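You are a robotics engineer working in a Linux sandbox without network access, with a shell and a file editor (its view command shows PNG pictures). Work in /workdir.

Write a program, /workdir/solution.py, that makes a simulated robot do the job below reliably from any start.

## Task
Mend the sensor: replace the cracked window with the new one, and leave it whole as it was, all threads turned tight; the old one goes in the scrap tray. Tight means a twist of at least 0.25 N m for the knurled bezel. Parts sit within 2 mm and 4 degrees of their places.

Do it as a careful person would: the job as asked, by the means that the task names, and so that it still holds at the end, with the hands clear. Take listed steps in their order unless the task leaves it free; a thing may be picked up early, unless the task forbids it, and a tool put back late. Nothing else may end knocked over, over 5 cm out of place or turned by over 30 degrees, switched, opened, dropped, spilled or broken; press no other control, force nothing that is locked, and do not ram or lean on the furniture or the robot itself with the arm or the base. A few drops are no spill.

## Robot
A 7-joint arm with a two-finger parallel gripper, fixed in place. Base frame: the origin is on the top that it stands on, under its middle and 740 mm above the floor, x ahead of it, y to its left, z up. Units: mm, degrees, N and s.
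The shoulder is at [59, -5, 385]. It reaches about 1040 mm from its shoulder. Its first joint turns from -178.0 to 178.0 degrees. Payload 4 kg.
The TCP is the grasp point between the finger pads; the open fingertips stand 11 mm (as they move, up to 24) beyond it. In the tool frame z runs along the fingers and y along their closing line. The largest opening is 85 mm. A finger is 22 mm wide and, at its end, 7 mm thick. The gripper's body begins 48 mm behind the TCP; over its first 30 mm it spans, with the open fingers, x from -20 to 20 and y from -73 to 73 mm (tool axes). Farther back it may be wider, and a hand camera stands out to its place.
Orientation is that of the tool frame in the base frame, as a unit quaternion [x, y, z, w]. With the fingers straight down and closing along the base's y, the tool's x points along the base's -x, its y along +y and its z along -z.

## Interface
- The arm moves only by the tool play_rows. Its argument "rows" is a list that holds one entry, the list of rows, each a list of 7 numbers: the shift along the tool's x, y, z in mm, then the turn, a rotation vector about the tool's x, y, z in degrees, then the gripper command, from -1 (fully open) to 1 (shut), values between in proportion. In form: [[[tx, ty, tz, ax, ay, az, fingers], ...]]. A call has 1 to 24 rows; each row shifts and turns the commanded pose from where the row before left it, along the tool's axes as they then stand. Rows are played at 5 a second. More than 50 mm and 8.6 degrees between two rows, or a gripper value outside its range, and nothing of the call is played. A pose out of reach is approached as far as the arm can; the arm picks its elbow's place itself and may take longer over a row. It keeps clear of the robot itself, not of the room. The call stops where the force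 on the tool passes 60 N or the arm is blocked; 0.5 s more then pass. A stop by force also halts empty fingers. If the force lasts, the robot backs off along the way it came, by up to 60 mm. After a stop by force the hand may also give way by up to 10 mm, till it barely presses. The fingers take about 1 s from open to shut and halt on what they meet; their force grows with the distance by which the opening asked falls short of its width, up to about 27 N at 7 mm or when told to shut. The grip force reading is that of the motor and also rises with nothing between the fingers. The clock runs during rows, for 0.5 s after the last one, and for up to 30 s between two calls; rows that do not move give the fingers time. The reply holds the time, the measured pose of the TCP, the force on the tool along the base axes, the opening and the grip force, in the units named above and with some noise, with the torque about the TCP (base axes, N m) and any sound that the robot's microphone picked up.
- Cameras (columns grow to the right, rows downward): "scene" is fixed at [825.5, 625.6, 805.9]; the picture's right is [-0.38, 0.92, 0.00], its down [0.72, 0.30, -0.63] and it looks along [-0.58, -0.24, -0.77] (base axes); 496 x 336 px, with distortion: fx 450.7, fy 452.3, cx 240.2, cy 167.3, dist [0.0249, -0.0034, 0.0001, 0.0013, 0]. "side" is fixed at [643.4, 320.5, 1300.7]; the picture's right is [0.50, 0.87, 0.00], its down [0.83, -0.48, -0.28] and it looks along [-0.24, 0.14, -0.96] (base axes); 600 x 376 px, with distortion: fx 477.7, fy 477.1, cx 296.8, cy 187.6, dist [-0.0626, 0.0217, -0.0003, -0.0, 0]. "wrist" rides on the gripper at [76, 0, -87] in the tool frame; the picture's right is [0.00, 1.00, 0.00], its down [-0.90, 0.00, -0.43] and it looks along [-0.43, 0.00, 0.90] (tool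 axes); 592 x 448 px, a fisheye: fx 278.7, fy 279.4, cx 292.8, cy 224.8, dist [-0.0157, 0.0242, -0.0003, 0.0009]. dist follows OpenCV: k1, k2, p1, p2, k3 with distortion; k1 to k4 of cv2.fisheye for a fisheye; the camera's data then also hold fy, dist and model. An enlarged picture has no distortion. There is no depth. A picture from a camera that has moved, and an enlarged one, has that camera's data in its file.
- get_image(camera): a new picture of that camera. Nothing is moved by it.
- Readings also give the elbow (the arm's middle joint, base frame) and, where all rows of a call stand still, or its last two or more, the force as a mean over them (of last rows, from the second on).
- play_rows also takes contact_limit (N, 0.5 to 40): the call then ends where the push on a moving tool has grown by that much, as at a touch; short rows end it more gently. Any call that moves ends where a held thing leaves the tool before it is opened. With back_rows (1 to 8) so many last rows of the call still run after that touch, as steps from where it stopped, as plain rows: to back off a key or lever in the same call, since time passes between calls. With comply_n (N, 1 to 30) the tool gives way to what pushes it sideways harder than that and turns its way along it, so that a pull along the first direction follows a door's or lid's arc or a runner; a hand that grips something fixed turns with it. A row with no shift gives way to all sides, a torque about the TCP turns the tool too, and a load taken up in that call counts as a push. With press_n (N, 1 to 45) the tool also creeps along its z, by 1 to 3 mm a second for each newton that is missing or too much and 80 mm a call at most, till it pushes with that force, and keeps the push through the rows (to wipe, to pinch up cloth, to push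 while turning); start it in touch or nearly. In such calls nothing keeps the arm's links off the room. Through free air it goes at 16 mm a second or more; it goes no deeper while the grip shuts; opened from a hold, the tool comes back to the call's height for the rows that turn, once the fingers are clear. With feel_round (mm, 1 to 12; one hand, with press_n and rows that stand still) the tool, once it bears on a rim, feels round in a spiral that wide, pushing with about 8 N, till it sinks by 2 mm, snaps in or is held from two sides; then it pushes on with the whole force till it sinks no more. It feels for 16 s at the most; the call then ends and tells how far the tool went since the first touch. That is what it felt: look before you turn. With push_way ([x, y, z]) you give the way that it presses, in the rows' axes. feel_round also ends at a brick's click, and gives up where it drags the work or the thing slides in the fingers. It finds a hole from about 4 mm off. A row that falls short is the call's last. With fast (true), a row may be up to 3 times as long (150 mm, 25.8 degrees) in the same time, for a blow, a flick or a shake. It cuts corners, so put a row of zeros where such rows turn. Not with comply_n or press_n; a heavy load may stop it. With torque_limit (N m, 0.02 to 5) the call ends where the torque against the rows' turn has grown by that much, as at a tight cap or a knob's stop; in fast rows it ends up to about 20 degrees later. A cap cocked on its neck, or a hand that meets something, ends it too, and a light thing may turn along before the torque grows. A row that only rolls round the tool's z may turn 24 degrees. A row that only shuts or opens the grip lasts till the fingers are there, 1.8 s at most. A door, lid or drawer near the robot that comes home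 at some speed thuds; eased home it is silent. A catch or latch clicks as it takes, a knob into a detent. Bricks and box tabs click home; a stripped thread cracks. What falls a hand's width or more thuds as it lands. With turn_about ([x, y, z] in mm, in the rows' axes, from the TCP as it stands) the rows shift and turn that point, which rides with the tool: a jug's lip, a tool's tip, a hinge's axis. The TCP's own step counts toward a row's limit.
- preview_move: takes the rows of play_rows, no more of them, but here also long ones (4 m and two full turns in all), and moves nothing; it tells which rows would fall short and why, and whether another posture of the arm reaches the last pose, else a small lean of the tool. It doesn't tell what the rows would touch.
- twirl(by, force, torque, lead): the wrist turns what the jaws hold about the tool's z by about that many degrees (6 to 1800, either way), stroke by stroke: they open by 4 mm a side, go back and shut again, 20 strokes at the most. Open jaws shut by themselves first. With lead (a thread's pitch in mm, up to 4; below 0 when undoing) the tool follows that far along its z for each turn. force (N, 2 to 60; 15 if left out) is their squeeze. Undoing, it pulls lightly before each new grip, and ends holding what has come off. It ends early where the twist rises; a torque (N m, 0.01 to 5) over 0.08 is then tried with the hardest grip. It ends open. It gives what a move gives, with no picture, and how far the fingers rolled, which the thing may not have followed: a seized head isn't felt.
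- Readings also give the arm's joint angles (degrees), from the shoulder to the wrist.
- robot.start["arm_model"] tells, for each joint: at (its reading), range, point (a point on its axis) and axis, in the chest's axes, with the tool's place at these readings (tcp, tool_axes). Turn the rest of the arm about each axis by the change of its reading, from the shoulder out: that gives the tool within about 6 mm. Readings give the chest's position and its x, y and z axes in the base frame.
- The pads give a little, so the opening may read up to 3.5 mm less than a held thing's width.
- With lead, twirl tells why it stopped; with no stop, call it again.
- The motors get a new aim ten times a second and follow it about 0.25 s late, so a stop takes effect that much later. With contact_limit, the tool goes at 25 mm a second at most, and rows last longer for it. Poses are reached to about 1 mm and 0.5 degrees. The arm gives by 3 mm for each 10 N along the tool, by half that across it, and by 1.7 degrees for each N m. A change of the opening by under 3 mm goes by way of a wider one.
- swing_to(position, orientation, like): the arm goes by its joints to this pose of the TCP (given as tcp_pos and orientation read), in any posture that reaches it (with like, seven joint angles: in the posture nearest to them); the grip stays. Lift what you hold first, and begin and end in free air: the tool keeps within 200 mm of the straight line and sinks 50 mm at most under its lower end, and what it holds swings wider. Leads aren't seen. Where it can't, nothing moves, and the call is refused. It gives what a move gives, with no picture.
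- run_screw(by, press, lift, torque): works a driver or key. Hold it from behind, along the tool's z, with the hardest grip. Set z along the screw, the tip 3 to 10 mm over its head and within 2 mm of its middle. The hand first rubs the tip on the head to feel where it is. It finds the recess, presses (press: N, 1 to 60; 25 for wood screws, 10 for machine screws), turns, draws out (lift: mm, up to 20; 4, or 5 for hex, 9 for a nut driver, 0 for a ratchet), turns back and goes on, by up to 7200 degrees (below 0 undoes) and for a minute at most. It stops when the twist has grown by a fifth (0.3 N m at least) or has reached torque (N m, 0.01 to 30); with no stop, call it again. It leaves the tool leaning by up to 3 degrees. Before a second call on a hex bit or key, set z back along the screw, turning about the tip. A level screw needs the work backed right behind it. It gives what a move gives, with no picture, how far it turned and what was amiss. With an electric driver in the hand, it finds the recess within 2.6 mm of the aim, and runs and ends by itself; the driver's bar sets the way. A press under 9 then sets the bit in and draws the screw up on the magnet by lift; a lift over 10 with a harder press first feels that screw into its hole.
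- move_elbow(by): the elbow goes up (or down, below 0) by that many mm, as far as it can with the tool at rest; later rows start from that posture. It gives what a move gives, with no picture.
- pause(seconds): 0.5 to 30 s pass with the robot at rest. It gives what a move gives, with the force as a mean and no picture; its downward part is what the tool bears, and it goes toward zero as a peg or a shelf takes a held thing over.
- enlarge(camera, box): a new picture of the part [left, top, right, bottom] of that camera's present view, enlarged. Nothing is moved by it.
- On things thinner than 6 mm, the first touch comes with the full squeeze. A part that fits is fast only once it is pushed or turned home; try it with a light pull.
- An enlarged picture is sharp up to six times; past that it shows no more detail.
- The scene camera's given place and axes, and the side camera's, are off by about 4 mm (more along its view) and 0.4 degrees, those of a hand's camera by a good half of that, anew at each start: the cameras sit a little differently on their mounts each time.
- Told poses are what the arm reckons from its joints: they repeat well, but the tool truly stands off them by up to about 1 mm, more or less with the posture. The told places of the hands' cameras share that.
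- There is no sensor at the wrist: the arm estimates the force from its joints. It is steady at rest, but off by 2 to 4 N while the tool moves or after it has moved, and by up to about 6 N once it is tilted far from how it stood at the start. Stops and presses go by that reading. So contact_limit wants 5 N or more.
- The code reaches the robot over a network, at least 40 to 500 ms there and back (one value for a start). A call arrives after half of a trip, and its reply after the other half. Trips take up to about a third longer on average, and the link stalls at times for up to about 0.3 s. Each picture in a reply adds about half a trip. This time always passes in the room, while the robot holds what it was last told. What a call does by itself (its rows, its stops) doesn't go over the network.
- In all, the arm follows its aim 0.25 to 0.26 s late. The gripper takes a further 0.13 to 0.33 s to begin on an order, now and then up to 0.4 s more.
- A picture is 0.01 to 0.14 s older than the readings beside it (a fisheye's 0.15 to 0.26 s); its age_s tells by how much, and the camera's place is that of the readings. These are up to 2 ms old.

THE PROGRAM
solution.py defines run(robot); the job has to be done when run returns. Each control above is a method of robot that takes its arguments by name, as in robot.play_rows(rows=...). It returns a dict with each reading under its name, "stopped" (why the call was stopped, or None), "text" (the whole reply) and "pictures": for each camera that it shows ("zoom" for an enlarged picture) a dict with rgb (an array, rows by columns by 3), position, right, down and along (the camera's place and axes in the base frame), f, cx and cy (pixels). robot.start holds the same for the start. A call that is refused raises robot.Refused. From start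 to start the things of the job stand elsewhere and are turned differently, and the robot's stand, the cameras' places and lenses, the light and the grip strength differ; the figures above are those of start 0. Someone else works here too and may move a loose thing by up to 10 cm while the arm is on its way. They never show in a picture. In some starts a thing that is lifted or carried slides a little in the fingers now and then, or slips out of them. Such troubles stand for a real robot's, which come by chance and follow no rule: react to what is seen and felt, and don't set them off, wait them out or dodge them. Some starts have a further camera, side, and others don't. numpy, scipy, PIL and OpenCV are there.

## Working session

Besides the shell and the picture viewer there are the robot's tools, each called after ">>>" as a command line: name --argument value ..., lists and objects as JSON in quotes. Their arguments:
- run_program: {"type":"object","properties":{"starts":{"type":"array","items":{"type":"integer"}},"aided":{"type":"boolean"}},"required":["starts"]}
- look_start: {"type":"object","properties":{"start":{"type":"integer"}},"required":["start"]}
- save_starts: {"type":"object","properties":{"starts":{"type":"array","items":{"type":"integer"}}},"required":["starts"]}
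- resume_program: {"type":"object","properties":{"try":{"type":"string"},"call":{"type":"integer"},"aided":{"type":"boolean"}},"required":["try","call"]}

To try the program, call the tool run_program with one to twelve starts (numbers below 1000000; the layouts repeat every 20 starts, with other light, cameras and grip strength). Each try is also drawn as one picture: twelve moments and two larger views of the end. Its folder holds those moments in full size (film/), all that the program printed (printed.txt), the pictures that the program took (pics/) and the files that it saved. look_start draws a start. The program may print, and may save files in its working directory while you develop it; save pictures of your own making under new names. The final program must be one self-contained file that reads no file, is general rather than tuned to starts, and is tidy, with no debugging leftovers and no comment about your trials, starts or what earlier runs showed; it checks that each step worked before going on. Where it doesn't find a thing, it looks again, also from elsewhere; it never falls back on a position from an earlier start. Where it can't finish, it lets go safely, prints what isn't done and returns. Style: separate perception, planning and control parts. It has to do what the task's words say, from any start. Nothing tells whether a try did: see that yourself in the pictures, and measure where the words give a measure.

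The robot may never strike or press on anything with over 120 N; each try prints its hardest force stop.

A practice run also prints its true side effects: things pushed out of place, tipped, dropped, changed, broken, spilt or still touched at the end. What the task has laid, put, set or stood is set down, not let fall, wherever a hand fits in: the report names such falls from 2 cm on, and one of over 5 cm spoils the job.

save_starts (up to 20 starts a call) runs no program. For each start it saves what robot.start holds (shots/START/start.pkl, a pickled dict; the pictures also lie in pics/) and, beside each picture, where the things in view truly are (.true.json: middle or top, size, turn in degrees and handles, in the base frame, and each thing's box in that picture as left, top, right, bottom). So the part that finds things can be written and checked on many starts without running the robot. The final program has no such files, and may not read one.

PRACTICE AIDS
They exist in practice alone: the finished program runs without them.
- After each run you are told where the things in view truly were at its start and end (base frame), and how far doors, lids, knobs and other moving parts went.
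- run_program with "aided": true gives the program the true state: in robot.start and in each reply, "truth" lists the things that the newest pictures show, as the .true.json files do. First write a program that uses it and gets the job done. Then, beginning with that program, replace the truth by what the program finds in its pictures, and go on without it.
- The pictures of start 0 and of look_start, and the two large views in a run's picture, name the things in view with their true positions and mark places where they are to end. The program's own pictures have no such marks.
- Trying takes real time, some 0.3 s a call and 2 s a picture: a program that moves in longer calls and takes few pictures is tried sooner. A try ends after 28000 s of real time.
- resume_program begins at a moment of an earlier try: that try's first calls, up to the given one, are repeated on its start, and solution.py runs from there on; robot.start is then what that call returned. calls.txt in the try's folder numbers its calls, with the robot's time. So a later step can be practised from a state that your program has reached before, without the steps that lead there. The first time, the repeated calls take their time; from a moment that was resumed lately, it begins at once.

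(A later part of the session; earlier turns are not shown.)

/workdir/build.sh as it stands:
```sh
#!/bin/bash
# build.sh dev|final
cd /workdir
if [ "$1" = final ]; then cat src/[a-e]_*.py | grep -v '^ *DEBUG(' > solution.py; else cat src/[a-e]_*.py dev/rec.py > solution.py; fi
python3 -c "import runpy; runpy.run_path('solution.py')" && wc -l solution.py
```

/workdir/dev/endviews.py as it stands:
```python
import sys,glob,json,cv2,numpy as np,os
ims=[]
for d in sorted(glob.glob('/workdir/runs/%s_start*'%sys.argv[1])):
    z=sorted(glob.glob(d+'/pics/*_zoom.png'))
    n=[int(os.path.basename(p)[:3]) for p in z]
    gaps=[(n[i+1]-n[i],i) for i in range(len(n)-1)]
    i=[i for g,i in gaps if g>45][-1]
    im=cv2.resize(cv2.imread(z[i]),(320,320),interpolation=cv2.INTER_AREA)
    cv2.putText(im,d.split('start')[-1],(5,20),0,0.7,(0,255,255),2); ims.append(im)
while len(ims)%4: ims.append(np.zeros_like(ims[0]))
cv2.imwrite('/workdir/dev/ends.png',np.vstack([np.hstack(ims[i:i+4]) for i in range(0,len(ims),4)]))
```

```bash
cd /workdir; cat dev/tr.sh; for s in 1057 297 277 237 203 25 23 240; do echo == $s; dev/tr.sh 067_start$s 0 8 330; done
```

```text
#!/bin/bash
# tr.sh run from to [width]
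awk -v a=$2 -v b=$3 '/^[0-9]/{n=$1} n>=a&&n<=b' /workdir/runs/$1/trace.txt | sed -E 's/ (new |seal|knur|crac|scra)\[.*//; s/^([0-9]+) [a-z_>]*>([a-z_]+>[a-z_]+) /\1 \2 /; s/, /,/g' | cut -c1-${4:-170}
== 1057
0  t0.0 [48.3,416.5,295.9] F[0.0,0.0,0.0] T0.0 w85.2/0.0 j[86,21,-6,101,2,57,85] 
0  PIC 0 
0  PIC 1 
0  PIC 2 
1 find_sensor>swing t2.2 [48.1,416.9,380.3] F[1.3,-0.5,-0.6] T-0.02 w85.2/0.1 j[64,20,-38,90,13,73,75] 
2 swing>move t3.3 [48.3,416.3,379.8] F[0.2,-1.0,-0.8] T0.08 w85.2/0.1 j[64,20,-37,91,13,73,75] 
3 find_sensor>wide PIC 3 wrist
4 sight>close PIC 4 wrist
   # fit sensor [189.45 551.43  84.51] [0.   0.02 1.  ] 0.62 0.89
5 find_sensor>swing t8.8 [189.0,551.4,340.2] F[-0.5,-0.9,0.2] T0.15 w85.2/0.0 j[75,37,-2,64,1,77,0] 
6 swing>move t9.9 [190.4,551.7,339.6] F[1.3,-1.5,-0.1] T0.1 w85.2/0.0 j[75,38,-2,63,1,78,-1] 
   # DONE find the sensor |
   # PRINT The window is replaced,the bezel is tight and the old window lies in the tray.
== 297
0  t0.0 [13.0,459.5,373.5] F[0.0,0.0,0.0] T0.0 w85.1/0.0 j[93,22,-3,84,1,73,82] 
0  PIC 0 
0  PIC 1 
0  PIC 2 
1 find_sensor>swing t1.0 [13.0,459.5,379.9] F[0.7,1.1,0.3] T0.01 w85.1/0.1 j[93,22,-4,83,1,74,82] 
2 swing>move t2.3 [13.0,459.6,379.7] F[-0.1,2.2,1.1] T-0.03 w85.1/0.0 j[93,22,-4,83,1,74,82] 
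3 find_sensor>wide PIC 3 wrist
4 sight>close PIC 4 wrist
   # fit sensor [192.13 547.94  83.7 ] [0.   0.01 1.  ] 0.66 0.92
5 find_sensor>swing t9.2 [192.4,548.4,339.5] F[-0.4,0.5,0.3] T-0.01 w85.1/0.0 j[76,37,0,65,0,77,0] 
6 swing>move t10.5 [191.0,547.6,341.1] F[-0.1,1.4,-0.8] T-0.08 w85.1/0.1 j[76,37,0,65,0,77,0] 
   # DONE find the sensor |
   # PRINT The window is replaced,the bezel is tight and the old window lies in the tray.
== 277
0  t0.0 [12.6,475.4,381.8] F[0.0,0.0,0.0] T0.0 w85.3/0.0 j[99,24,6,80,-2,75,86] 
0  PIC 0 
0  PIC 1 
0  PIC 2 
1 find_sensor>swing t1.0 [12.5,475.3,380.3] F[-0.2,-0.6,0.0] T-0.05 w85.3/0.0 j[98,24,3,80,-1,75,85] 
2 swing>move t1.9 [12.5,475.3,380.3] F[0.0,-0.6,0.0] T-0.07 w85.3/0.1 j[98,24,3,80,-1,75,85] 
3 find_sensor>wide PIC 3 wrist
4 sight>close PIC 4 wrist
   # fit sensor [192.08 550.76  83.27] [-0.    0.01  1.  ] 0.66 0.92
5 find_sensor>swing t7.6 [192.0,550.7,339.7] F[-0.9,-0.3,-0.2] T-0.05 w85.3/0.0 j[76,38,0,64,0,77,0] 
6 swing>move t8.6 [191.7,550.7,339.9] F[-0.2,0.7,-0.1] T-0.06 w85.3/0.1 j[76,38,0,64,0,77,0] 
   # DONE find the sensor |
   # PRINT The window is replaced,the bezel is tight and the old window lies in the tray.
== 237
0  t0.0 [-26.2,458.9,337.5] F[0.0,0.0,0.0] T0.0 w85.3/0.0 j[96,25,-5,87,2,67,77] 
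0  PIC 0 
0  PIC 1 
0  PIC 2 
1 find_sensor>swing t2.0 [-26.0,459.4,379.6] F[-1.7,-0.6,-0.1] T-0.2 w85.3/0.0 j[79,26,-32,81,14,76,67] 
2 swing>move t3.0 [-26.6,458.5,380.3] F[-1.8,-0.4,0.3] T-0.06 w85.3/0.2 j[79,26,-32,81,14,75,66] 
3 find_sensor>wide PIC 3 wrist
4 sight>close PIC 4 wrist
   # fit sensor [191.63 549.54  80.27] [-0.    0.01  1.  ] 0.71 0.92
5 find_sensor>swing t7.7 [191.8,549.4,339.8] F[-2.6,-2.0,1.3] T-0.07 w85.3/0.1 j[75,37,-1,64,1,77,0] 
6 swing>move t8.7 [191.5,549.3,339.9] F[-2.6,-2.3,1.4] T-0.07 w85.3/0.1 j[75,37,-1,64,1,77,0] 
   # DONE find the sensor |
   # PRINT The window is replaced,the bezel is tight and the old window lies in the tray.
== 203
0  t0.0 [-41.1,457.8,334.8] F[0.0,0.0,0.0] T0.0 w85.1/0.0 j[97,25,-7,87,3,67,74] 
0  PIC 0 
0  PIC 1 
0  PIC 2 
1 find_sensor>swing t1.2 [-41.5,458.1,379.7] F[-0.4,0.2,-1.2] T0.01 w85.1/0.0 j[95,23,-9,81,4,74,74] 
2 swing>move t2.2 [-41.1,457.8,380.4] F[0.1,0.6,-0.7] T0.03 w85.1/0.1 j[95,23,-9,81,4,75,74] 
3 find_sensor>wide PIC 3 wrist
4 sight>close PIC 4 wrist
   # fit sensor [249.96 197.14  88.55] [-0.04  0.02 -1.  ] 0.13 0.72
5 sight>close PIC 5 wrist
   # fit sensor [189.11 551.56  85.31] [-0.  0.  1.] 0.71 0.89
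6 find_sensor>swing t8.0 [188.9,550.9,339.6] F[-0.1,0.9,0.0] T-0.01 w85.1/0.1 j[76,38,-1,64,0,77,0] 
7 swing>move t9.0 [189.3,552.4,340.1] F[0.2,1.1,-0.3] T0.04 w85.1/0.1 j[76,38,-1,63,0,78,0] 
   # DONE find the sensor |
   # PRINT The window is replaced,the bezel is tight and the old window lies in the tray.
== 25
0  t0.0 [149.5,413.6,346.3] F[0.0,0.0,0.0] T0.0 w85.2/0.2 j[74,18,-4,95,1,66,100] 
0  PIC 0 
0  PIC 1 
0  PIC 2 
1 find_sensor>swing t1.3 [149.2,414.1,380.0] F[-1.0,-0.3,-0.4] T0.08 w85.2/0.0 j[74,17,-4,90,1,71,100] 
2 swing>move t2.7 [150.1,413.5,379.3] F[-1.8,0.1,-0.1] T-0.02 w85.2/0.0 j[74,17,-4,90,1,71,101] 
3 find_sensor>wide PIC 3 wrist
4 sight>close PIC 4 wrist
   # fit sensor [186.92 551.16  87.37] [0.01 0.02 1.  ] 0.74 0.92
5 find_sensor>swing t10.8 [186.6,550.9,339.8] F[-1.9,-1.1,0.9] T0.01 w85.2/0.1 j[77,37,0,64,0,77,0] 
6 swing>move t12.1 [187.4,551.7,340.4] F[-2.5,-1.4,1.0] T-0.04 w85.2/0.1 j[77,38,0,64,0,78,0] 
   # DONE find the sensor |
   # PRINT The window is replaced,the bezel is tight and the old window lies in the tray.
== 23
0  t0.0 [124.4,443.4,333.3] F[0.0,0.0,0.0] T0.0 w85.2/0.0 j[76,22,-7,91,3,65,95] 
0  PIC 0 
0  PIC 1 
0  PIC 2 
1 find_sensor>swing t1.3 [124.3,443.3,379.6] F[1.7,-0.3,-0.4] T-0.08 w85.2/0.2 j[76,20,-7,86,2,73,95] 
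2 swing>move t2.4 [124.3,443.3,380.5] F[1.4,-0.3,-0.7] T-0.06 w85.2/0.1 j[76,20,-7,85,2,73,95] 
3 find_sensor>wide PIC 3 wrist
4 sight>close PIC 4 wrist
   # fit sensor [189.69 552.5   82.25] [0.03 0.01 1.  ] 0.74 0.92
5 find_sensor>swing t9.2 [189.1,552.5,340.2] F[0.6,-2.0,1.1] T0.13 w85.2/0.2 j[76,38,0,63,0,78,0] 
6 swing>move t10.3 [190.2,552.9,340.1] F[0.3,-1.5,1.0] T0.06 w85.2/0.0 j[76,38,0,63,0,78,0] 
   # DONE find the sensor |
   # PRINT The window is replaced,the bezel is tight and the old window lies in the tray.
== 240
0  t0.0 [-5.7,459.8,281.2] F[0.0,0.0,0.0] T0.0 w85.2/0.0 j[91,28,-9,93,5,58,77] 
0  PIC 0 
0  PIC 1 
0  PIC 2 
1 find_sensor>swing t1.9 [-5.6,459.3,380.4] F[1.4,1.3,1.9] T-0.2 w85.2/0.1 j[76,26,-33,82,14,75,69] 
2 swing>move t2.9 [-6.1,460.5,379.3] F[0.8,1.4,2.7] T-0.08 w85.2/0.0 j[77,26,-33,81,14,76,69] 
3 find_sensor>wide PIC 3 wrist
4 sight>close PIC 4 wrist
   # fit sensor [253.79 456.65  78.93] [ 0.02 -0.01  1.  ] 0.73 0.83
5 find_sensor>swing t7.9 [253.7,456.7,339.9] F[1.4,1.1,2.6] T-0.02 w85.2/0.1 j[65,28,-2,81,1,70,0] 
6 swing>move t8.9 [253.4,456.9,340.0] F[1.1,1.9,2.2] T0.0 w85.2/0.1 j[65,28,-2,81,1,70,-1] 
   # DONE find the sensor |
   # PRINT The window is replaced,the bezel is tight and the old window lies in the tray.
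```

```bash
cd /workdir; grep -l "near the robot" runs/*/printed.txt; grep -h "Trying again" runs/*/printed.txt | sed -E 's/^\[[0-9]+\] //' | sort | uniq -c | sort -rn | head -30; ./build.sh final; awk 'length>110' solution.py; cp solution.py dev/final_v4.py
```

```text
runs/064_start1057/printed.txt
runs/065_start1057/printed.txt
     40 Trying again, as a pose was out of reach.
     20 Trying again, as a part slipped out of the fingers.
     15 Trying again, as the arm was stopped in row 2: the arm was blocked (arm near the robot's body); the commanded pose is now the measured one.
     14 Trying again, as the bezel did not go into its place.
     13 Trying again, as the hand cannot get at the bezel.
     13 Trying again, as the fingers did not get hold of the part.
     10 Trying again, as the new window was not recognised from close by.
      8 Trying again, as the new window did not go into its place.
      6 Trying again, as the seal ring was not recognised from close by.
      4 Trying again, as the new window did not come down where it should.
      3 Trying again, as the seal ring has shifted in the fingers.
      2 Trying again, as the hand cannot get at the new window.
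      2 Trying again, as the arm was stopped in row 3: the arm was blocked (arm near the robot's body); the commanded pose is now the measured one.
      2 Trying again, as the arm was stopped in row 1: the arm was blocked (arm near the robot's body); the commanded pose is now the measured one.
      1 Trying again, as the seal ring did not come up.
      1 Trying again, as the cracked window was not recognised from close by.
      1 Trying again, as the bezel would not turn.
      1 Trying again, as the bezel did not come down where it should.
      1 Trying again, as the arm was stopped in row 1: the held thing left the tool; the commanded pose is now the measured one.
1532 solution.py
```

>>> run_program --starts '[1060,1061,1062,1063,1064,1065,1066,1067,1068,1069]'

```text
start 1060: the program ran to its end; ended at 525 s after 289 calls; force stops 0; side effects: none; picture: runs/068_start1060/film.png
truly, at the start (base frame, mm): new window middle [274.0, 655.0, 8.0], turned -69.0 degrees; seal ring middle [254.0, 453.0, 88.0], turned 45.0 degrees; knurled bezel middle [254.0, 453.0, 83.0], turned 45.0 degrees; cracked window middle [254.0, 453.0, 80.0], turned 45.0 degrees; scrap tray inside top [413.0, 495.0, 4.0], turned 37.0 degrees; seal carton middle [-241.0, 410.0, 30.0], turned 41.0 degrees; window carton middle [-184.0, 226.0, 30.0], turned 52.0 degrees; service leaflet middle [84.0, 702.0, 133.0], turned 46.0 degrees
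truly, at the end (base frame, mm): new window middle [255.0, 452.0, 80.0], turned 8.0 degrees; seal ring middle [254.0, 453.0, 88.0], turned 75.0 degrees; knurled bezel middle [254.0, 453.0, 83.0], turned -148.0 degrees; cracked window middle [416.0, 496.0, 12.0], turned 33.0 degrees; scrap tray inside top [413.0, 495.0, 4.0], turned 37.0 degrees; scrap tray middle [413.0, 495.0, 14.0], turned 37.0 degrees; service leaflet middle [84.0, 702.0, 133.0], turned 46.0 degrees; wipe carton middle [473.0, 898.0, 30.0], turned 37.0 degrees
The bezel bears a twist of 0.36 N m.
The window is replaced, the bezel is tight and the old window lies in the tray.

start 1061: the program ran to its end; ended at 472 s after 293 calls; force stops 0; side effects: none; picture: runs/068_start1061/film.png
truly, at the start (base frame, mm): new window middle [446.0, 279.0, 8.0], turned -138.0 degrees; seal ring middle [550.0, 190.0, 88.0], turned 0.0 degrees; knurled bezel middle [550.0, 190.0, 83.0], turned 0.0 degrees; cracked window middle [550.0, 190.0, 80.0], turned 0.0 degrees; scrap tray inside top [763.0, 105.0, 4.0], turned -24.0 degrees; seal carton middle [170.0, 510.0, 30.0], turned -4.0 degrees; window carton middle [80.0, 340.0, 30.0], turned 7.0 degrees; service leaflet middle [522.0, 495.0, 133.0], turned -18.0 degrees
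truly, at the end (base frame, mm): new window middle [550.0, 190.0, 80.0], turned -108.0 degrees; seal ring middle [550.0, 190.0, 88.0], turned 45.0 degrees; knurled bezel middle [550.0, 190.0, 83.0], turned 171.0 degrees; cracked window middle [770.0, 103.0, 12.0], turned 18.0 degrees; scrap tray inside top [763.0, 105.0, 4.0], turned -24.0 degrees; scrap tray middle [763.0, 105.0, 14.0], turned -24.0 degrees; wipe carton middle [1020.0, 350.0, 30.0], turned -8.0 degrees
The bezel bears a twist of 0.73 N m.
The window is replaced, the bezel is tight and the old window lies in the tray.

start 1062: the program ran to its end; ended at 487 s after 302 calls; force stops 0; side effects: none; picture: runs/068_start1062/film.png
truly, at the start (base frame, mm): new window middle [353.0, 199.0, 8.0], turned 13.0 degrees; seal ring middle [500.0, 140.0, 88.0], turned 0.0 degrees; knurled bezel middle [500.0, 140.0, 83.0], turned 0.0 degrees; cracked window middle [500.0, 140.0, 80.0], turned 0.0 degrees; scrap tray inside top [743.0, 155.0, 4.0], turned 4.0 degrees; service leaflet middle [499.0, 378.0, 133.0], turned 12.0 degrees; scrap tray middle [743.0, 155.0, 14.0], turned 4.0 degrees
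truly, at the end (base frame, mm): new window middle [500.0, 140.0, 80.0], turned 117.0 degrees; seal ring middle [500.0, 140.0, 88.0], turned 15.0 degrees; knurled bezel middle [500.0, 140.0, 83.0], turned 172.0 degrees; cracked window middle [746.0, 155.0, 12.0], turned -5.0 degrees; scrap tray inside top [743.0, 155.0, 4.0], turned 4.0 degrees; scrap tray middle [743.0, 155.0, 14.0], turned 4.0 degrees; wipe carton middle [970.0, 300.0, 30.0], turned -8.0 degrees; service leaflet middle [499.0, 378.0, 133.0], turned 12.0 degrees; bezel carton middle [870.0, 470.0, 30.0], turned 3.0 degrees
The bezel bears a twist of 0.79 N m.
The window is replaced, the bezel is tight and the old window lies in the tray.

start 1063: the program ran to its end; ended at 552 s after 323 calls; force stops 0; side effects: none; picture: runs/068_start1063/film.png
truly, at the start (base frame, mm): new window middle [172.0, 760.0, 8.0], turned 39.0 degrees; seal ring middle [190.0, 550.0, 88.0], turned -90.0 degrees; knurled bezel middle [190.0, 550.0, 83.0], turned -90.0 degrees; cracked window middle [190.0, 550.0, 80.0], turned -90.0 degrees; scrap tray inside top [92.0, 347.0, 4.0], turned -125.0 degrees; service leaflet middle [406.0, 617.0, 133.0], turned -96.0 degrees; scrap tray middle [92.0, 347.0, 14.0], turned -125.0 degrees
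truly, at the end (base frame, mm): new window middle [190.0, 550.0, 80.0], turned 34.0 degrees; seal ring middle [190.0, 550.0, 88.0], turned -91.0 degrees; knurled bezel middle [190.0, 550.0, 83.0], turned 82.0 degrees; cracked window middle [87.0, 346.0, 12.0], turned -82.0 degrees; scrap tray inside top [92.0, 347.0, 4.0], turned -125.0 degrees; scrap tray middle [92.0, 347.0, 14.0], turned -125.0 degrees; wipe carton middle [350.0, 80.0, 30.0], turned -98.0 degrees; service leaflet middle [406.0, 617.0, 133.0], turned -96.0 degrees
The bezel bears a twist of 0.80 N m.
The window is replaced, the bezel is tight and the old window lies in the tray.

start 1064: the program ran to its end; ended at 500 s after 291 calls; force stops 0; side effects: none; picture: runs/068_start1064/film.png
truly, at the start (base frame, mm): new window middle [377.0, 324.0, 8.0], turned -91.0 degrees; seal ring middle [550.0, 190.0, 88.0], turned 0.0 degrees; knurled bezel middle [550.0, 190.0, 83.0], turned 0.0 degrees; cracked window middle [550.0, 190.0, 80.0], turned 0.0 degrees; scrap tray inside top [771.0, 234.0, 4.0], turned 39.0 degrees; service leaflet middle [568.0, 506.0, 133.0], turned -4.0 degrees
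truly, at the end (base frame, mm): new window middle [550.0, 190.0, 80.0], turned -84.0 degrees; seal ring middle [551.0, 190.0, 88.0], turned 29.0 degrees; knurled bezel middle [550.0, 190.0, 83.0], turned 170.0 degrees; cracked window middle [771.0, 231.0, 12.0], turned 28.0 degrees; scrap tray inside top [771.0, 234.0, 4.0], turned 39.0 degrees; scrap tray middle [771.0, 234.0, 14.0], turned 39.0 degrees; wipe carton middle [1020.0, 350.0, 30.0], turned -8.0 degrees; service leaflet middle [568.0, 506.0, 133.0], turned -4.0 degrees; bezel carton middle [920.0, 520.0, 30.0], turned 3.0 degrees
The bezel bears a twist of 0.61 N m.
The window is replaced, the bezel is tight and the old window lies in the tray.

start 1065: the program ran to its end; ended at 553 s after 328 calls; force stops 0; side effects: none; picture: runs/068_start1065/film.png
truly, at the start (base frame, mm): new window middle [127.0, 829.0, 8.0], turned -119.0 degrees; seal ring middle [190.0, 550.0, 88.0], turned -90.0 degrees; knurled bezel middle [190.0, 550.0, 83.0], turned -90.0 degrees; cracked window middle [190.0, 550.0, 80.0], turned -90.0 degrees; scrap tray inside top [121.0, 303.0, 4.0], turned -89.0 degrees; scrap tray middle [121.0, 303.0, 14.0], turned -89.0 degrees
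truly, at the end (base frame, mm): new window middle [190.0, 550.0, 80.0], turned -127.0 degrees; seal ring middle [190.0, 550.0, 88.0], turned -151.0 degrees; knurled bezel middle [190.0, 550.0, 83.0], turned 85.0 degrees; cracked window middle [120.0, 300.0, 12.0], turned -148.0 degrees; scrap tray inside top [121.0, 303.0, 4.0], turned -89.0 degrees; scrap tray middle [121.0, 303.0, 14.0], turned -89.0 degrees; wipe carton middle [350.0, 80.0, 30.0], turned -98.0 degrees; bezel carton middle [520.0, 180.0, 30.0], turned -87.0 degrees; service leaflet middle [497.0, 537.0, 133.0], turned -73.0 degrees
The bezel bears a twist of 0.70 N m.
The window is replaced, the bezel is tight and the old window lies in the tray.

start 1066: the program ran to its end; ended at 502 s after 303 calls; force stops 0; side effects: none; picture: runs/068_start1066/film.png
truly, at the start (base frame, mm): new window middle [322.0, 237.0, 8.0], turned 5.0 degrees; seal ring middle [500.0, 190.0, 88.0], turned 0.0 degrees; knurled bezel middle [500.0, 190.0, 83.0], turned 0.0 degrees; cracked window middle [500.0, 190.0, 80.0], turned 0.0 degrees; scrap tray inside top [760.0, 109.0, 4.0], turned -26.0 degrees
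truly, at the end (base frame, mm): new window middle [500.0, 190.0, 80.0], turned -14.0 degrees; seal ring middle [500.0, 190.0, 88.0], turned 44.0 degrees; knurled bezel middle [500.0, 190.0, 83.0], turned 176.0 degrees; cracked window middle [761.0, 113.0, 12.0], turned 16.0 degrees; scrap tray inside top [760.0, 109.0, 4.0], turned -26.0 degrees; scrap tray middle [760.0, 109.0, 14.0], turned -26.0 degrees; wipe carton middle [970.0, 350.0, 30.0], turned -8.0 degrees
The bezel bears a twist of 0.36 N m.
The window is replaced, the bezel is tight and the old window lies in the tray.

start 1067: the program ran to its end; ended at 562 s after 298 calls; force stops 0; side effects: none; picture: runs/068_start1067/film.png
truly, at the start (base frame, mm): new window middle [260.0, 246.0, 8.0], turned -12.0 degrees; seal ring middle [450.0, 190.0, 88.0], turned 0.0 degrees; knurled bezel middle [450.0, 190.0, 83.0], turned 0.0 degrees; cracked window middle [450.0, 190.0, 80.0], turned 0.0 degrees; scrap tray inside top [712.0, 175.0, 4.0], turned 19.0 degrees; service leaflet middle [408.0, 439.0, 133.0], turned -12.0 degrees; seal carton middle [70.0, 510.0, 30.0], turned -4.0 degrees; window carton middle [-20.0, 340.0, 30.0], turned 7.0 degrees
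truly, at the end (base frame, mm): new window middle [451.0, 190.0, 80.0], turned -22.0 degrees; seal ring middle [451.0, 190.0, 88.0], turned 90.0 degrees; knurled bezel middle [450.0, 190.0, 83.0], turned 172.0 degrees; cracked window middle [714.0, 176.0, 12.0], turned 49.0 degrees; scrap tray inside top [712.0, 175.0, 4.0], turned 19.0 degrees; scrap tray middle [712.0, 175.0, 14.0], turned 19.0 degrees; wipe carton middle [920.0, 350.0, 30.0], turned -8.0 degrees; bezel carton middle [820.0, 520.0, 30.0], turned 3.0 degrees; service leaflet middle [408.0, 439.0, 133.0], turned -12.0 degrees
The bezel bears a twist of 0.50 N m.
The window is replaced, the bezel is tight and the old window lies in the tray.

start 1068: the program ran to its end; ended at 498 s after 306 calls; force stops 0; side effects: none; picture: runs/068_start1068/film.png
truly, at the start (base frame, mm): new window middle [194.0, 304.0, 8.0], turned -25.0 degrees; seal ring middle [450.0, 190.0, 88.0], turned 0.0 degrees; knurled bezel middle [450.0, 190.0, 83.0], turned 0.0 degrees; cracked window middle [450.0, 190.0, 80.0], turned 0.0 degrees; scrap tray inside top [713.0, 128.0, 4.0], turned 4.0 degrees; scrap tray middle [713.0, 128.0, 14.0], turned 4.0 degrees
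truly, at the end (base frame, mm): new window middle [450.0, 190.0, 80.0], turned -66.0 degrees; seal ring middle [451.0, 190.0, 88.0], turned -14.0 degrees; knurled bezel middle [450.0, 190.0, 83.0], turned 172.0 degrees; cracked window middle [717.0, 133.0, 12.0], turned 0.0 degrees; scrap tray inside top [713.0, 128.0, 4.0], turned 4.0 degrees; scrap tray middle [713.0, 128.0, 14.0], turned 4.0 degrees; wipe carton middle [920.0, 350.0, 30.0], turned -8.0 degrees; bezel carton middle [820.0, 520.0, 30.0], turned 3.0 degrees
The bezel bears a twist of 0.58 N m.
The window is replaced, the bezel is tight and the old window lies in the tray.

start 1069: the program ran to its end; ended at 517 s after 308 calls; force stops 0; side effects: none; picture: runs/068_start1069/film.png
truly, at the start (base frame, mm): new window middle [454.0, 196.0, 8.0], turned 72.0 degrees; seal ring middle [550.0, 90.0, 88.0], turned 0.0 degrees; knurled bezel middle [550.0, 90.0, 83.0], turned 0.0 degrees; cracked window middle [550.0, 90.0, 80.0], turned 0.0 degrees; scrap tray inside top [751.0, 87.0, 4.0], turned -24.0 degrees
truly, at the end (base frame, mm): new window middle [550.0, 90.0, 80.0], turned 146.0 degrees; seal ring middle [550.0, 90.0, 88.0], turned 33.0 degrees; knurled bezel middle [550.0, 90.0, 83.0], turned 168.0 degrees; cracked window middle [753.0, 88.0, 12.0], turned 12.0 degrees; scrap tray inside top [751.0, 87.0, 4.0], turned -24.0 degrees; scrap tray middle [751.0, 87.0, 14.0], turned -24.0 degrees; wipe carton middle [1020.0, 250.0, 30.0], turned -8.0 degrees; service leaflet middle [524.0, 358.0, 133.0], turned 8.0 degrees; bezel carton middle [920.0, 420.0, 30.0], turned 3.0 degrees
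The bezel bears a twist of 0.84 N m.
The window is replaced, the bezel is tight and the old window lies in the tray.
```

>>> run_program --starts '[1070,1071,1072,1073,1074,1075,1076,1077,1078,1079]'

```text
start 1070: the program ran to its end; ended at 596 s after 316 calls; force stops 0; side effects: none; picture: runs/069_start1070/film.png
truly, at the start (base frame, mm): new window middle [538.0, 171.0, 8.0], turned -169.0 degrees; seal ring middle [550.0, 90.0, 88.0], turned 0.0 degrees; knurled bezel middle [550.0, 90.0, 83.0], turned 0.0 degrees; cracked window middle [550.0, 90.0, 80.0], turned 0.0 degrees; scrap tray inside top [833.0, 52.0, 4.0], turned 4.0 degrees
truly, at the end (base frame, mm): new window middle [550.0, 90.0, 80.0], turned 108.0 degrees; seal ring middle [550.0, 90.0, 88.0], turned -13.0 degrees; knurled bezel middle [550.0, 90.0, 83.0], turned 172.0 degrees; cracked window middle [830.0, 51.0, 12.0], turned -7.0 degrees; scrap tray inside top [833.0, 52.0, 4.0], turned 4.0 degrees; scrap tray middle [833.0, 52.0, 14.0], turned 4.0 degrees; wipe carton middle [1020.0, 250.0, 30.0], turned -8.0 degrees; bezel carton middle [920.0, 420.0, 30.0], turned 3.0 degrees
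The bezel bears a twist of 0.84 N m.
The window is replaced, the bezel is tight and the old window lies in the tray.

start 1071: the program ran to its end; ended at 524 s after 322 calls; force stops 0; side effects: none; picture: runs/069_start1071/film.png
truly, at the start (base frame, mm): new window middle [400.0, 181.0, 8.0], turned -38.0 degrees; seal ring middle [550.0, 140.0, 88.0], turned 0.0 degrees; knurled bezel middle [550.0, 140.0, 83.0], turned 0.0 degrees; cracked window middle [550.0, 140.0, 80.0], turned 0.0 degrees; scrap tray inside top [788.0, 65.0, 4.0], turned -19.0 degrees; seal carton middle [170.0, 460.0, 30.0], turned -4.0 degrees; window carton middle [80.0, 290.0, 30.0], turned 7.0 degrees; service leaflet middle [605.0, 383.0, 133.0], turned 16.0 degrees
truly, at the end (base frame, mm): new window middle [550.0, 140.0, 80.0], turned -35.0 degrees; seal ring middle [550.0, 140.0, 88.0], turned 30.0 degrees; knurled bezel middle [550.0, 140.0, 83.0], turned 170.0 degrees; cracked window middle [816.0, 75.0, 12.0], turned -4.0 degrees; scrap tray inside top [788.0, 65.0, 4.0], turned -19.0 degrees; scrap tray middle [788.0, 65.0, 14.0], turned -19.0 degrees; wipe carton middle [1020.0, 300.0, 30.0], turned -8.0 degrees; service leaflet middle [605.0, 383.0, 133.0], turned 16.0 degrees; bezel carton middle [920.0, 470.0, 30.0], turned 3.0 degrees
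The bezel bears a twist of 0.65 N m.
The window is replaced, the bezel is tight and the old window lies in the tray.

start 1072: the program ran to its end; ended at 541 s after 327 calls; force stops 0; side effects: none; picture: runs/069_start1072/film.png
truly, at the start (base frame, mm): new window middle [578.0, 265.0, 8.0], turned 90.0 degrees; seal ring middle [550.0, 190.0, 88.0], turned 0.0 degrees; knurled bezel middle [550.0, 190.0, 83.0], turned 0.0 degrees; cracked window middle [550.0, 190.0, 80.0], turned 0.0 degrees; scrap tray inside top [719.0, 180.0, 4.0], turned -6.0 degrees; service leaflet middle [625.0, 432.0, 133.0], turned -2.0 degrees; scrap tray middle [719.0, 180.0, 14.0], turned -6.0 degrees; seal carton middle [170.0, 510.0, 30.0], turned -4.0 degrees; window carton middle [80.0, 340.0, 30.0], turned 7.0 degrees
truly, at the end (base frame, mm): new window middle [550.0, 190.0, 80.0], turned -155.0 degrees; seal ring middle [551.0, 190.0, 88.0], turned 50.0 degrees; knurled bezel middle [550.0, 190.0, 83.0], turned -153.0 degrees; cracked window middle [720.0, 179.0, 12.0], turned -19.0 degrees; scrap tray inside top [719.0, 180.0, 4.0], turned -6.0 degrees; scrap tray middle [719.0, 180.0, 14.0], turned -6.0 degrees; service leaflet middle [625.0, 432.0, 133.0], turned -2.0 degrees; wipe carton middle [1020.0, 350.0, 30.0], turned -8.0 degrees; bezel carton middle [920.0, 520.0, 30.0], turned 3.0 degrees
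The bezel bears a twist of 0.44 N m.
The window is replaced, the bezel is tight and the old window lies in the tray.

start 1073: the program ran to its end; ended at 474 s after 304 calls; force stops 0; side effects: none; picture: runs/069_start1073/film.png
truly, at the start (base frame, mm): new window middle [543.0, -53.0, 8.0], turned 115.0 degrees; seal ring middle [500.0, 90.0, 88.0], turned 0.0 degrees; knurled bezel middle [500.0, 90.0, 83.0], turned 0.0 degrees; cracked window middle [500.0, 90.0, 80.0], turned 0.0 degrees; scrap tray inside top [784.0, 115.0, 4.0], turned 9.0 degrees; scrap tray middle [784.0, 115.0, 14.0], turned 9.0 degrees
truly, at the end (base frame, mm): new window middle [501.0, 90.0, 80.0], turned 132.0 degrees; seal ring middle [501.0, 90.0, 88.0], turned -31.0 degrees; knurled bezel middle [500.0, 90.0, 83.0], turned 170.0 degrees; cracked window middle [788.0, 116.0, 12.0], turned -17.0 degrees; scrap tray inside top [784.0, 115.0, 4.0], turned 9.0 degrees; scrap tray middle [784.0, 115.0, 14.0], turned 9.0 degrees; wipe carton middle [970.0, 250.0, 30.0], turned -8.0 degrees; bezel carton middle [870.0, 420.0, 30.0], turned 3.0 degrees; service leaflet middle [509.0, 395.0, 133.0], turned 10.0 degrees
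The bezel bears a twist of 0.44 N m.
The window is replaced, the bezel is tight and the old window lies in the tray.

start 1074: the program ran to its end; ended at 3489 s after 1390 calls; force stops 0; side effects: none; picture: runs/069_start1074/film.png
truly, at the start (base frame, mm): new window middle [270.0, 238.0, 8.0], turned 79.0 degrees; seal ring middle [450.0, 190.0, 88.0], turned 0.0 degrees; knurled bezel middle [450.0, 190.0, 83.0], turned 0.0 degrees; cracked window middle [450.0, 190.0, 80.0], turned 0.0 degrees; scrap tray inside top [713.0, 106.0, 4.0], turned -26.0 degrees; scrap tray middle [713.0, 106.0, 14.0], turned -26.0 degrees
truly, at the end (base frame, mm): new window middle [450.0, 190.0, 80.0], turned 58.0 degrees; seal ring middle [494.0, -63.0, 6.0], turned 2.0 degrees; knurled bezel middle [405.0, 52.0, 15.0], turned 179.0 degrees; cracked window middle [717.0, 108.0, 12.0], turned 43.0 degrees; scrap tray inside top [714.0, 106.0, 4.0], turned -26.0 degrees; service leaflet middle [398.0, 462.0, 133.0], turned -14.0 degrees; scrap tray middle [714.0, 106.0, 14.0], turned -26.0 degrees
Trying again, as the fingers did not get hold of the part.
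Trying again, as the seal ring was not recognised from close by.
Trying again, as the seal ring was not recognised from close by.
Trying again, as the hand cannot get at the seal ring.
Trying again, as the seal ring was not recognised from close by.
Trying again, as the seal ring was not recognised from close by.
Trying again, as the hand cannot get at the seal ring.
Trying again, as the hand cannot get at the seal ring.
Trying again, as the hand cannot get at the seal ring.
Trying again, as the hand cannot get at the seal ring.
Trying again, as the seal ring was not recognised from close by.
Trying again, as the seal ring was not recognised from close by.
Trying again, as the seal ring was not recognised from close by.
Trying again, as the seal ring was not recognised from close by.
Stopped, as the hand cannot get at the seal ring. Not done: put on the new window, the seal ring and the bezel; turn the bezel tight; check that the cracked window is still in the tray; lift the hand clear.

start 1075: the program ran to its end; ended at 496 s after 311 calls; force stops 0; side effects: none; picture: runs/069_start1075/film.png
truly, at the start (base frame, mm): new window middle [450.0, 244.0, 8.0], turned 112.0 degrees; seal ring middle [550.0, 190.0, 88.0], turned 0.0 degrees; knurled bezel middle [550.0, 190.0, 83.0], turned 0.0 degrees; cracked window middle [550.0, 190.0, 80.0], turned 0.0 degrees; scrap tray inside top [747.0, 195.0, 4.0], turned -19.0 degrees; service leaflet middle [504.0, 451.0, 133.0], turned -13.0 degrees; seal carton middle [170.0, 510.0, 30.0], turned -4.0 degrees; window carton middle [80.0, 340.0, 30.0], turned 7.0 degrees
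truly, at the end (base frame, mm): new window middle [550.0, 190.0, 80.0], turned 170.0 degrees; seal ring middle [550.0, 190.0, 88.0], turned -76.0 degrees; knurled bezel middle [550.0, 190.0, 83.0], turned 173.0 degrees; cracked window middle [752.0, 199.0, 12.0], turned 70.0 degrees; scrap tray inside top [747.0, 195.0, 4.0], turned -19.0 degrees; scrap tray middle [747.0, 195.0, 14.0], turned -19.0 degrees; wipe carton middle [1020.0, 350.0, 30.0], turned -8.0 degrees; service leaflet middle [504.0, 451.0, 133.0], turned -13.0 degrees; bezel carton middle [920.0, 520.0, 30.0], turned 3.0 degrees
The bezel bears a twist of 0.70 N m.
The window is replaced, the bezel is tight and the old window lies in the tray.

start 1076: the program ran to its end; ended at 493 s after 290 calls; force stops 0; side effects: none; picture: runs/069_start1076/film.png
truly, at the start (base frame, mm): new window middle [355.0, 274.0, 8.0], turned -174.0 degrees; seal ring middle [550.0, 190.0, 88.0], turned 0.0 degrees; knurled bezel middle [550.0, 190.0, 83.0], turned 0.0 degrees; cracked window middle [550.0, 190.0, 80.0], turned 0.0 degrees; scrap tray inside top [804.0, 136.0, 4.0], turned -22.0 degrees
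truly, at the end (base frame, mm): new window middle [550.0, 190.0, 80.0], turned 167.0 degrees; seal ring middle [550.0, 190.0, 88.0], turned -57.0 degrees; knurled bezel middle [550.0, 190.0, 83.0], turned 170.0 degrees; cracked window middle [806.0, 135.0, 12.0], turned -3.0 degrees; scrap tray inside top [804.0, 136.0, 4.0], turned -22.0 degrees; scrap tray middle [804.0, 136.0, 14.0], turned -22.0 degrees; wipe carton middle [1020.0, 350.0, 30.0], turned -8.0 degrees; bezel carton middle [920.0, 520.0, 30.0], turned 3.0 degrees
The bezel bears a twist of 0.69 N m.
The window is replaced, the bezel is tight and the old window lies in the tray.

start 1077: the program ran to its end; ended at 514 s after 329 calls; force stops 0; side effects: none; picture: runs/069_start1077/film.png
truly, at the start (base frame, mm): new window middle [107.0, 795.0, 8.0], turned -133.0 degrees; seal ring middle [190.0, 550.0, 88.0], turned -90.0 degrees; knurled bezel middle [190.0, 550.0, 83.0], turned -90.0 degrees; cracked window middle [190.0, 550.0, 80.0], turned -90.0 degrees; scrap tray inside top [179.0, 254.0, 4.0], turned -113.0 degrees; scrap tray middle [179.0, 254.0, 14.0], turned -113.0 degrees
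truly, at the end (base frame, mm): new window middle [191.0, 550.0, 80.0], turned -141.0 degrees; seal ring middle [190.0, 551.0, 88.0], turned -155.0 degrees; knurled bezel middle [190.0, 550.0, 83.0], turned 84.0 degrees; cracked window middle [181.0, 252.0, 12.0], turned -88.0 degrees; scrap tray inside top [179.0, 254.0, 4.0], turned -113.0 degrees; scrap tray middle [179.0, 254.0, 14.0], turned -113.0 degrees; wipe carton middle [350.0, 80.0, 30.0], turned -98.0 degrees; bezel carton middle [520.0, 180.0, 30.0], turned -87.0 degrees; service leaflet middle [533.0, 508.0, 133.0], turned -76.0 degrees
The bezel bears a twist of 0.50 N m.
The window is replaced, the bezel is tight and the old window lies in the tray.

start 1078: the program ran to its end; ended at 623 s after 361 calls; force stops 0; side effects: none; picture: runs/069_start1078/film.png
truly, at the start (base frame, mm): new window middle [379.0, 21.0, 8.0], turned 126.0 degrees; seal ring middle [500.0, 90.0, 88.0], turned 0.0 degrees; knurled bezel middle [500.0, 90.0, 83.0], turned 0.0 degrees; cracked window middle [500.0, 90.0, 80.0], turned 0.0 degrees; scrap tray inside top [786.0, 121.0, 4.0], turned -16.0 degrees; service leaflet middle [548.0, 415.0, 133.0], turned 13.0 degrees
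truly, at the end (base frame, mm): new window middle [500.0, 90.0, 80.0], turned 134.0 degrees; seal ring middle [501.0, 90.0, 88.0], turned 25.0 degrees; knurled bezel middle [500.0, 90.0, 83.0], turned -37.0 degrees; cracked window middle [790.0, 125.0, 12.0], turned -2.0 degrees; scrap tray inside top [786.0, 121.0, 4.0], turned -16.0 degrees; scrap tray middle [786.0, 121.0, 14.0], turned -16.0 degrees; wipe carton middle [970.0, 250.0, 30.0], turned -8.0 degrees; bezel carton middle [870.0, 420.0, 30.0], turned 3.0 degrees; service leaflet middle [548.0, 415.0, 133.0], turned 13.0 degrees
Trying again, as a part slipped out of the fingers.
The bezel bears a twist of 0.70 N m.
The window is replaced, the bezel is tight and the old window lies in the tray.

start 1079: the program ran to its end; ended at 590 s after 325 calls; force stops 0; side effects: none; picture: runs/069_start1079/film.png
truly, at the start (base frame, mm): new window middle [435.0, 201.0, 8.0], turned -70.0 degrees; seal ring middle [500.0, 90.0, 88.0], turned 0.0 degrees; knurled bezel middle [500.0, 90.0, 83.0], turned 0.0 degrees; cracked window middle [500.0, 90.0, 80.0], turned 0.0 degrees; scrap tray inside top [680.0, 8.0, 4.0], turned -1.0 degrees
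truly, at the end (base frame, mm): new window middle [500.0, 90.0, 80.0], turned -11.0 degrees; seal ring middle [500.0, 90.0, 88.0], turned -30.0 degrees; knurled bezel middle [500.0, 90.0, 83.0], turned 102.0 degrees; cracked window middle [683.0, 12.0, 12.0], turned -11.0 degrees; scrap tray inside top [680.0, 8.0, 4.0], turned -1.0 degrees; scrap tray middle [680.0, 8.0, 14.0], turned -1.0 degrees; wipe carton middle [970.0, 250.0, 30.0], turned -8.0 degrees; service leaflet middle [521.0, 398.0, 133.0], turned 17.0 degrees
The bezel bears a twist of 0.62 N m.
The window is replaced, the bezel is tight and the old window lies in the tray.
```

```bash
cd /workdir; python3 dev/endviews.py 068; cp dev/ends.png dev/ends_068.png; ls dev
```

```text
aided.py
base.py
bench.py
collect.py
cstat.py
cstat_p.py
data.py
dig.py
dims.py
drift.py
ed.py
ends.png
ends_068.png
endviews.py
final_v1.py
final_v2.py
final_v3.py
final_v4.py
flip.py
last_dev.py
m_scene0.png
m_scene1.png
m_side0.png
m_side1.png
m_wrist0.png
m_wrist1.png
maps.pkl
mont.py
ov.py
pick.py
picpos.py
pr.sh
prof.py
rec.py
routes.py
show.py
startposes.py
summ.py
summ2.py
t.png
t1.py
t10.py
t11.py
t12.py
t13.py
t14.py
t15.py
t2.png
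t2.py
t3.py
t4.py
t5.py
t6.py
t7.py
t8.py
t9.py
tfit.py
tile.py
tr.sh
x_first.py
x_meddle.py
x_probe.py
x_resume.py
x_twist.py
x_undo.py
```

View /workdir/dev/ends_068.png

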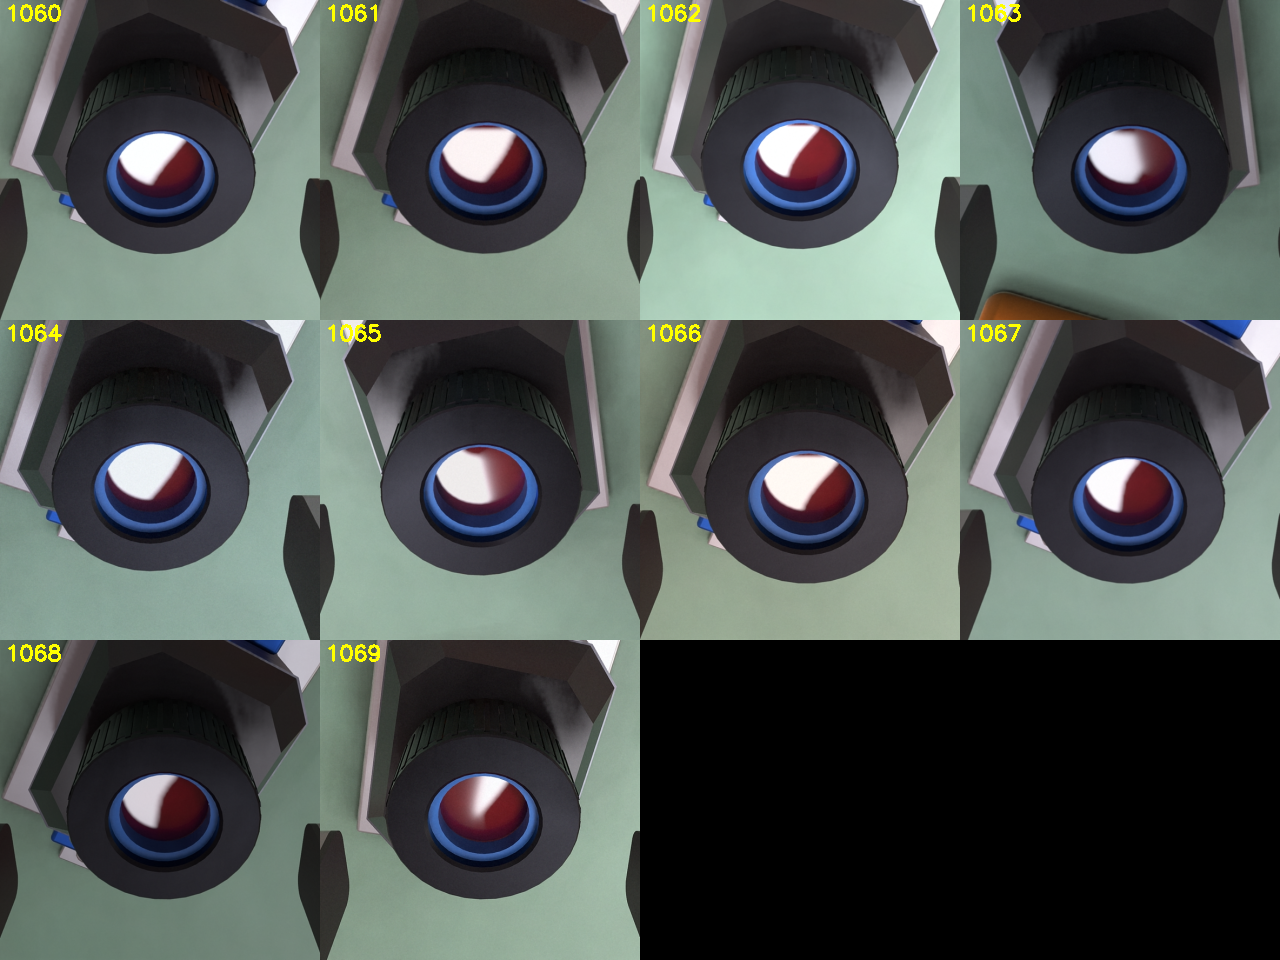

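```bash
cd /workdir; cat runs/069_start1074/printed.txt | head -20; ls runs/069_start1074; ls runs/069_start1074/pics | wc -l; cat dev/picpos.py; python3 dev/picpos.py 069_start1074 0 80
```

```text
Trying again, as the fingers did not get hold of the part.
Trying again, as the seal ring was not recognised from close by.
Trying again, as the seal ring was not recognised from close by.
Trying again, as the hand cannot get at the seal ring.
Trying again, as the seal ring was not recognised from close by.
Trying again, as the seal ring was not recognised from close by.
Trying again, as the hand cannot get at the seal ring.
Trying again, as the hand cannot get at the seal ring.
Trying again, as the hand cannot get at the seal ring.
Trying again, as the hand cannot get at the seal ring.
Trying again, as the seal ring was not recognised from close by.
Trying again, as the seal ring was not recognised from close by.
Trying again, as the seal ring was not recognised from close by.
Trying again, as the seal ring was not recognised from close by.
Stopped, as the hand cannot get at the seal ring. Not done: put on the new window, the seal ring and the bezel; turn the bezel tight; check that the cracked window is still in the tray; lift the hand clear.
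calls.txt
film
film.png
pics
printed.txt
solution.py
1018
import sys,glob,json,os,numpy as np
np.set_printoptions(suppress=True)
for p in sorted(glob.glob('/workdir/runs/%s/pics/*.json'%sys.argv[1])):
    n=int(os.path.basename(p)[:3])
    if not int(sys.argv[2])<=n<=int(sys.argv[3]): continue
    j=json.load(open(p)); print(os.path.basename(p)[:-5],np.round(j['position']),np.round(j['along'],2),np.round(j['right'],2))
000_scene [1048. -366.  638.] [-0.64  0.5  -0.58] [0.62 0.78 0.  ]
000_side [ 675.  142. 1042.] [-0.19 -0.03 -0.98] [-0.14  0.99  0.  ]
000_wrist [468. -20. 430.] [ 0.43  0.   -0.9 ] [0. 1. 0.]
003_wrist [468. -20. 467.] [ 0.43  0.   -0.9 ] [0. 1. 0.]
004_zoom [468. -20. 467.] [ 0.43  0.   -0.9 ] [0. 1. 0.]
012_wrist [484. 119. 428.] [-0.18  0.39 -0.9 ] [-0.9  -0.43 -0.  ]
013_zoom [484. 119. 428.] [-0.18  0.39 -0.9 ] [-0.9  -0.43 -0.  ]
016_wrist [521. 219. 428.] [-0.39 -0.19 -0.9 ] [ 0.43 -0.9   0.  ]
018_wrist [420. 255. 427.] [ 0.19 -0.39 -0.9 ] [0.9  0.43 0.  ]
019_scene [1048. -366.  638.] [-0.64  0.5  -0.58] [0.62 0.78 0.  ]
020_side [ 675.  142. 1042.] [-0.19 -0.03 -0.98] [-0.14  0.99  0.  ]
026_zoom [390. 229. 251.] [ 0.36 -0.24 -0.9 ] [0.57 0.82 0.  ]
029_zoom [389. 231. 203.] [ 0.36 -0.24 -0.9 ] [0.56 0.83 0.  ]
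033_zoom [520. 222. 203.] [-0.39 -0.19 -0.9 ] [ 0.44 -0.9  -0.  ]
038_zoom [447. 114. 204.] [ 0.03  0.43 -0.9 ] [-1.    0.07 -0.  ]
042_zoom [520. 222. 203.] [-0.39 -0.19 -0.9 ] [ 0.44 -0.9   0.  ]
047_zoom [438. 264. 230.] [ 0.08 -0.42 -0.9 ] [0.98 0.19 0.  ]
```

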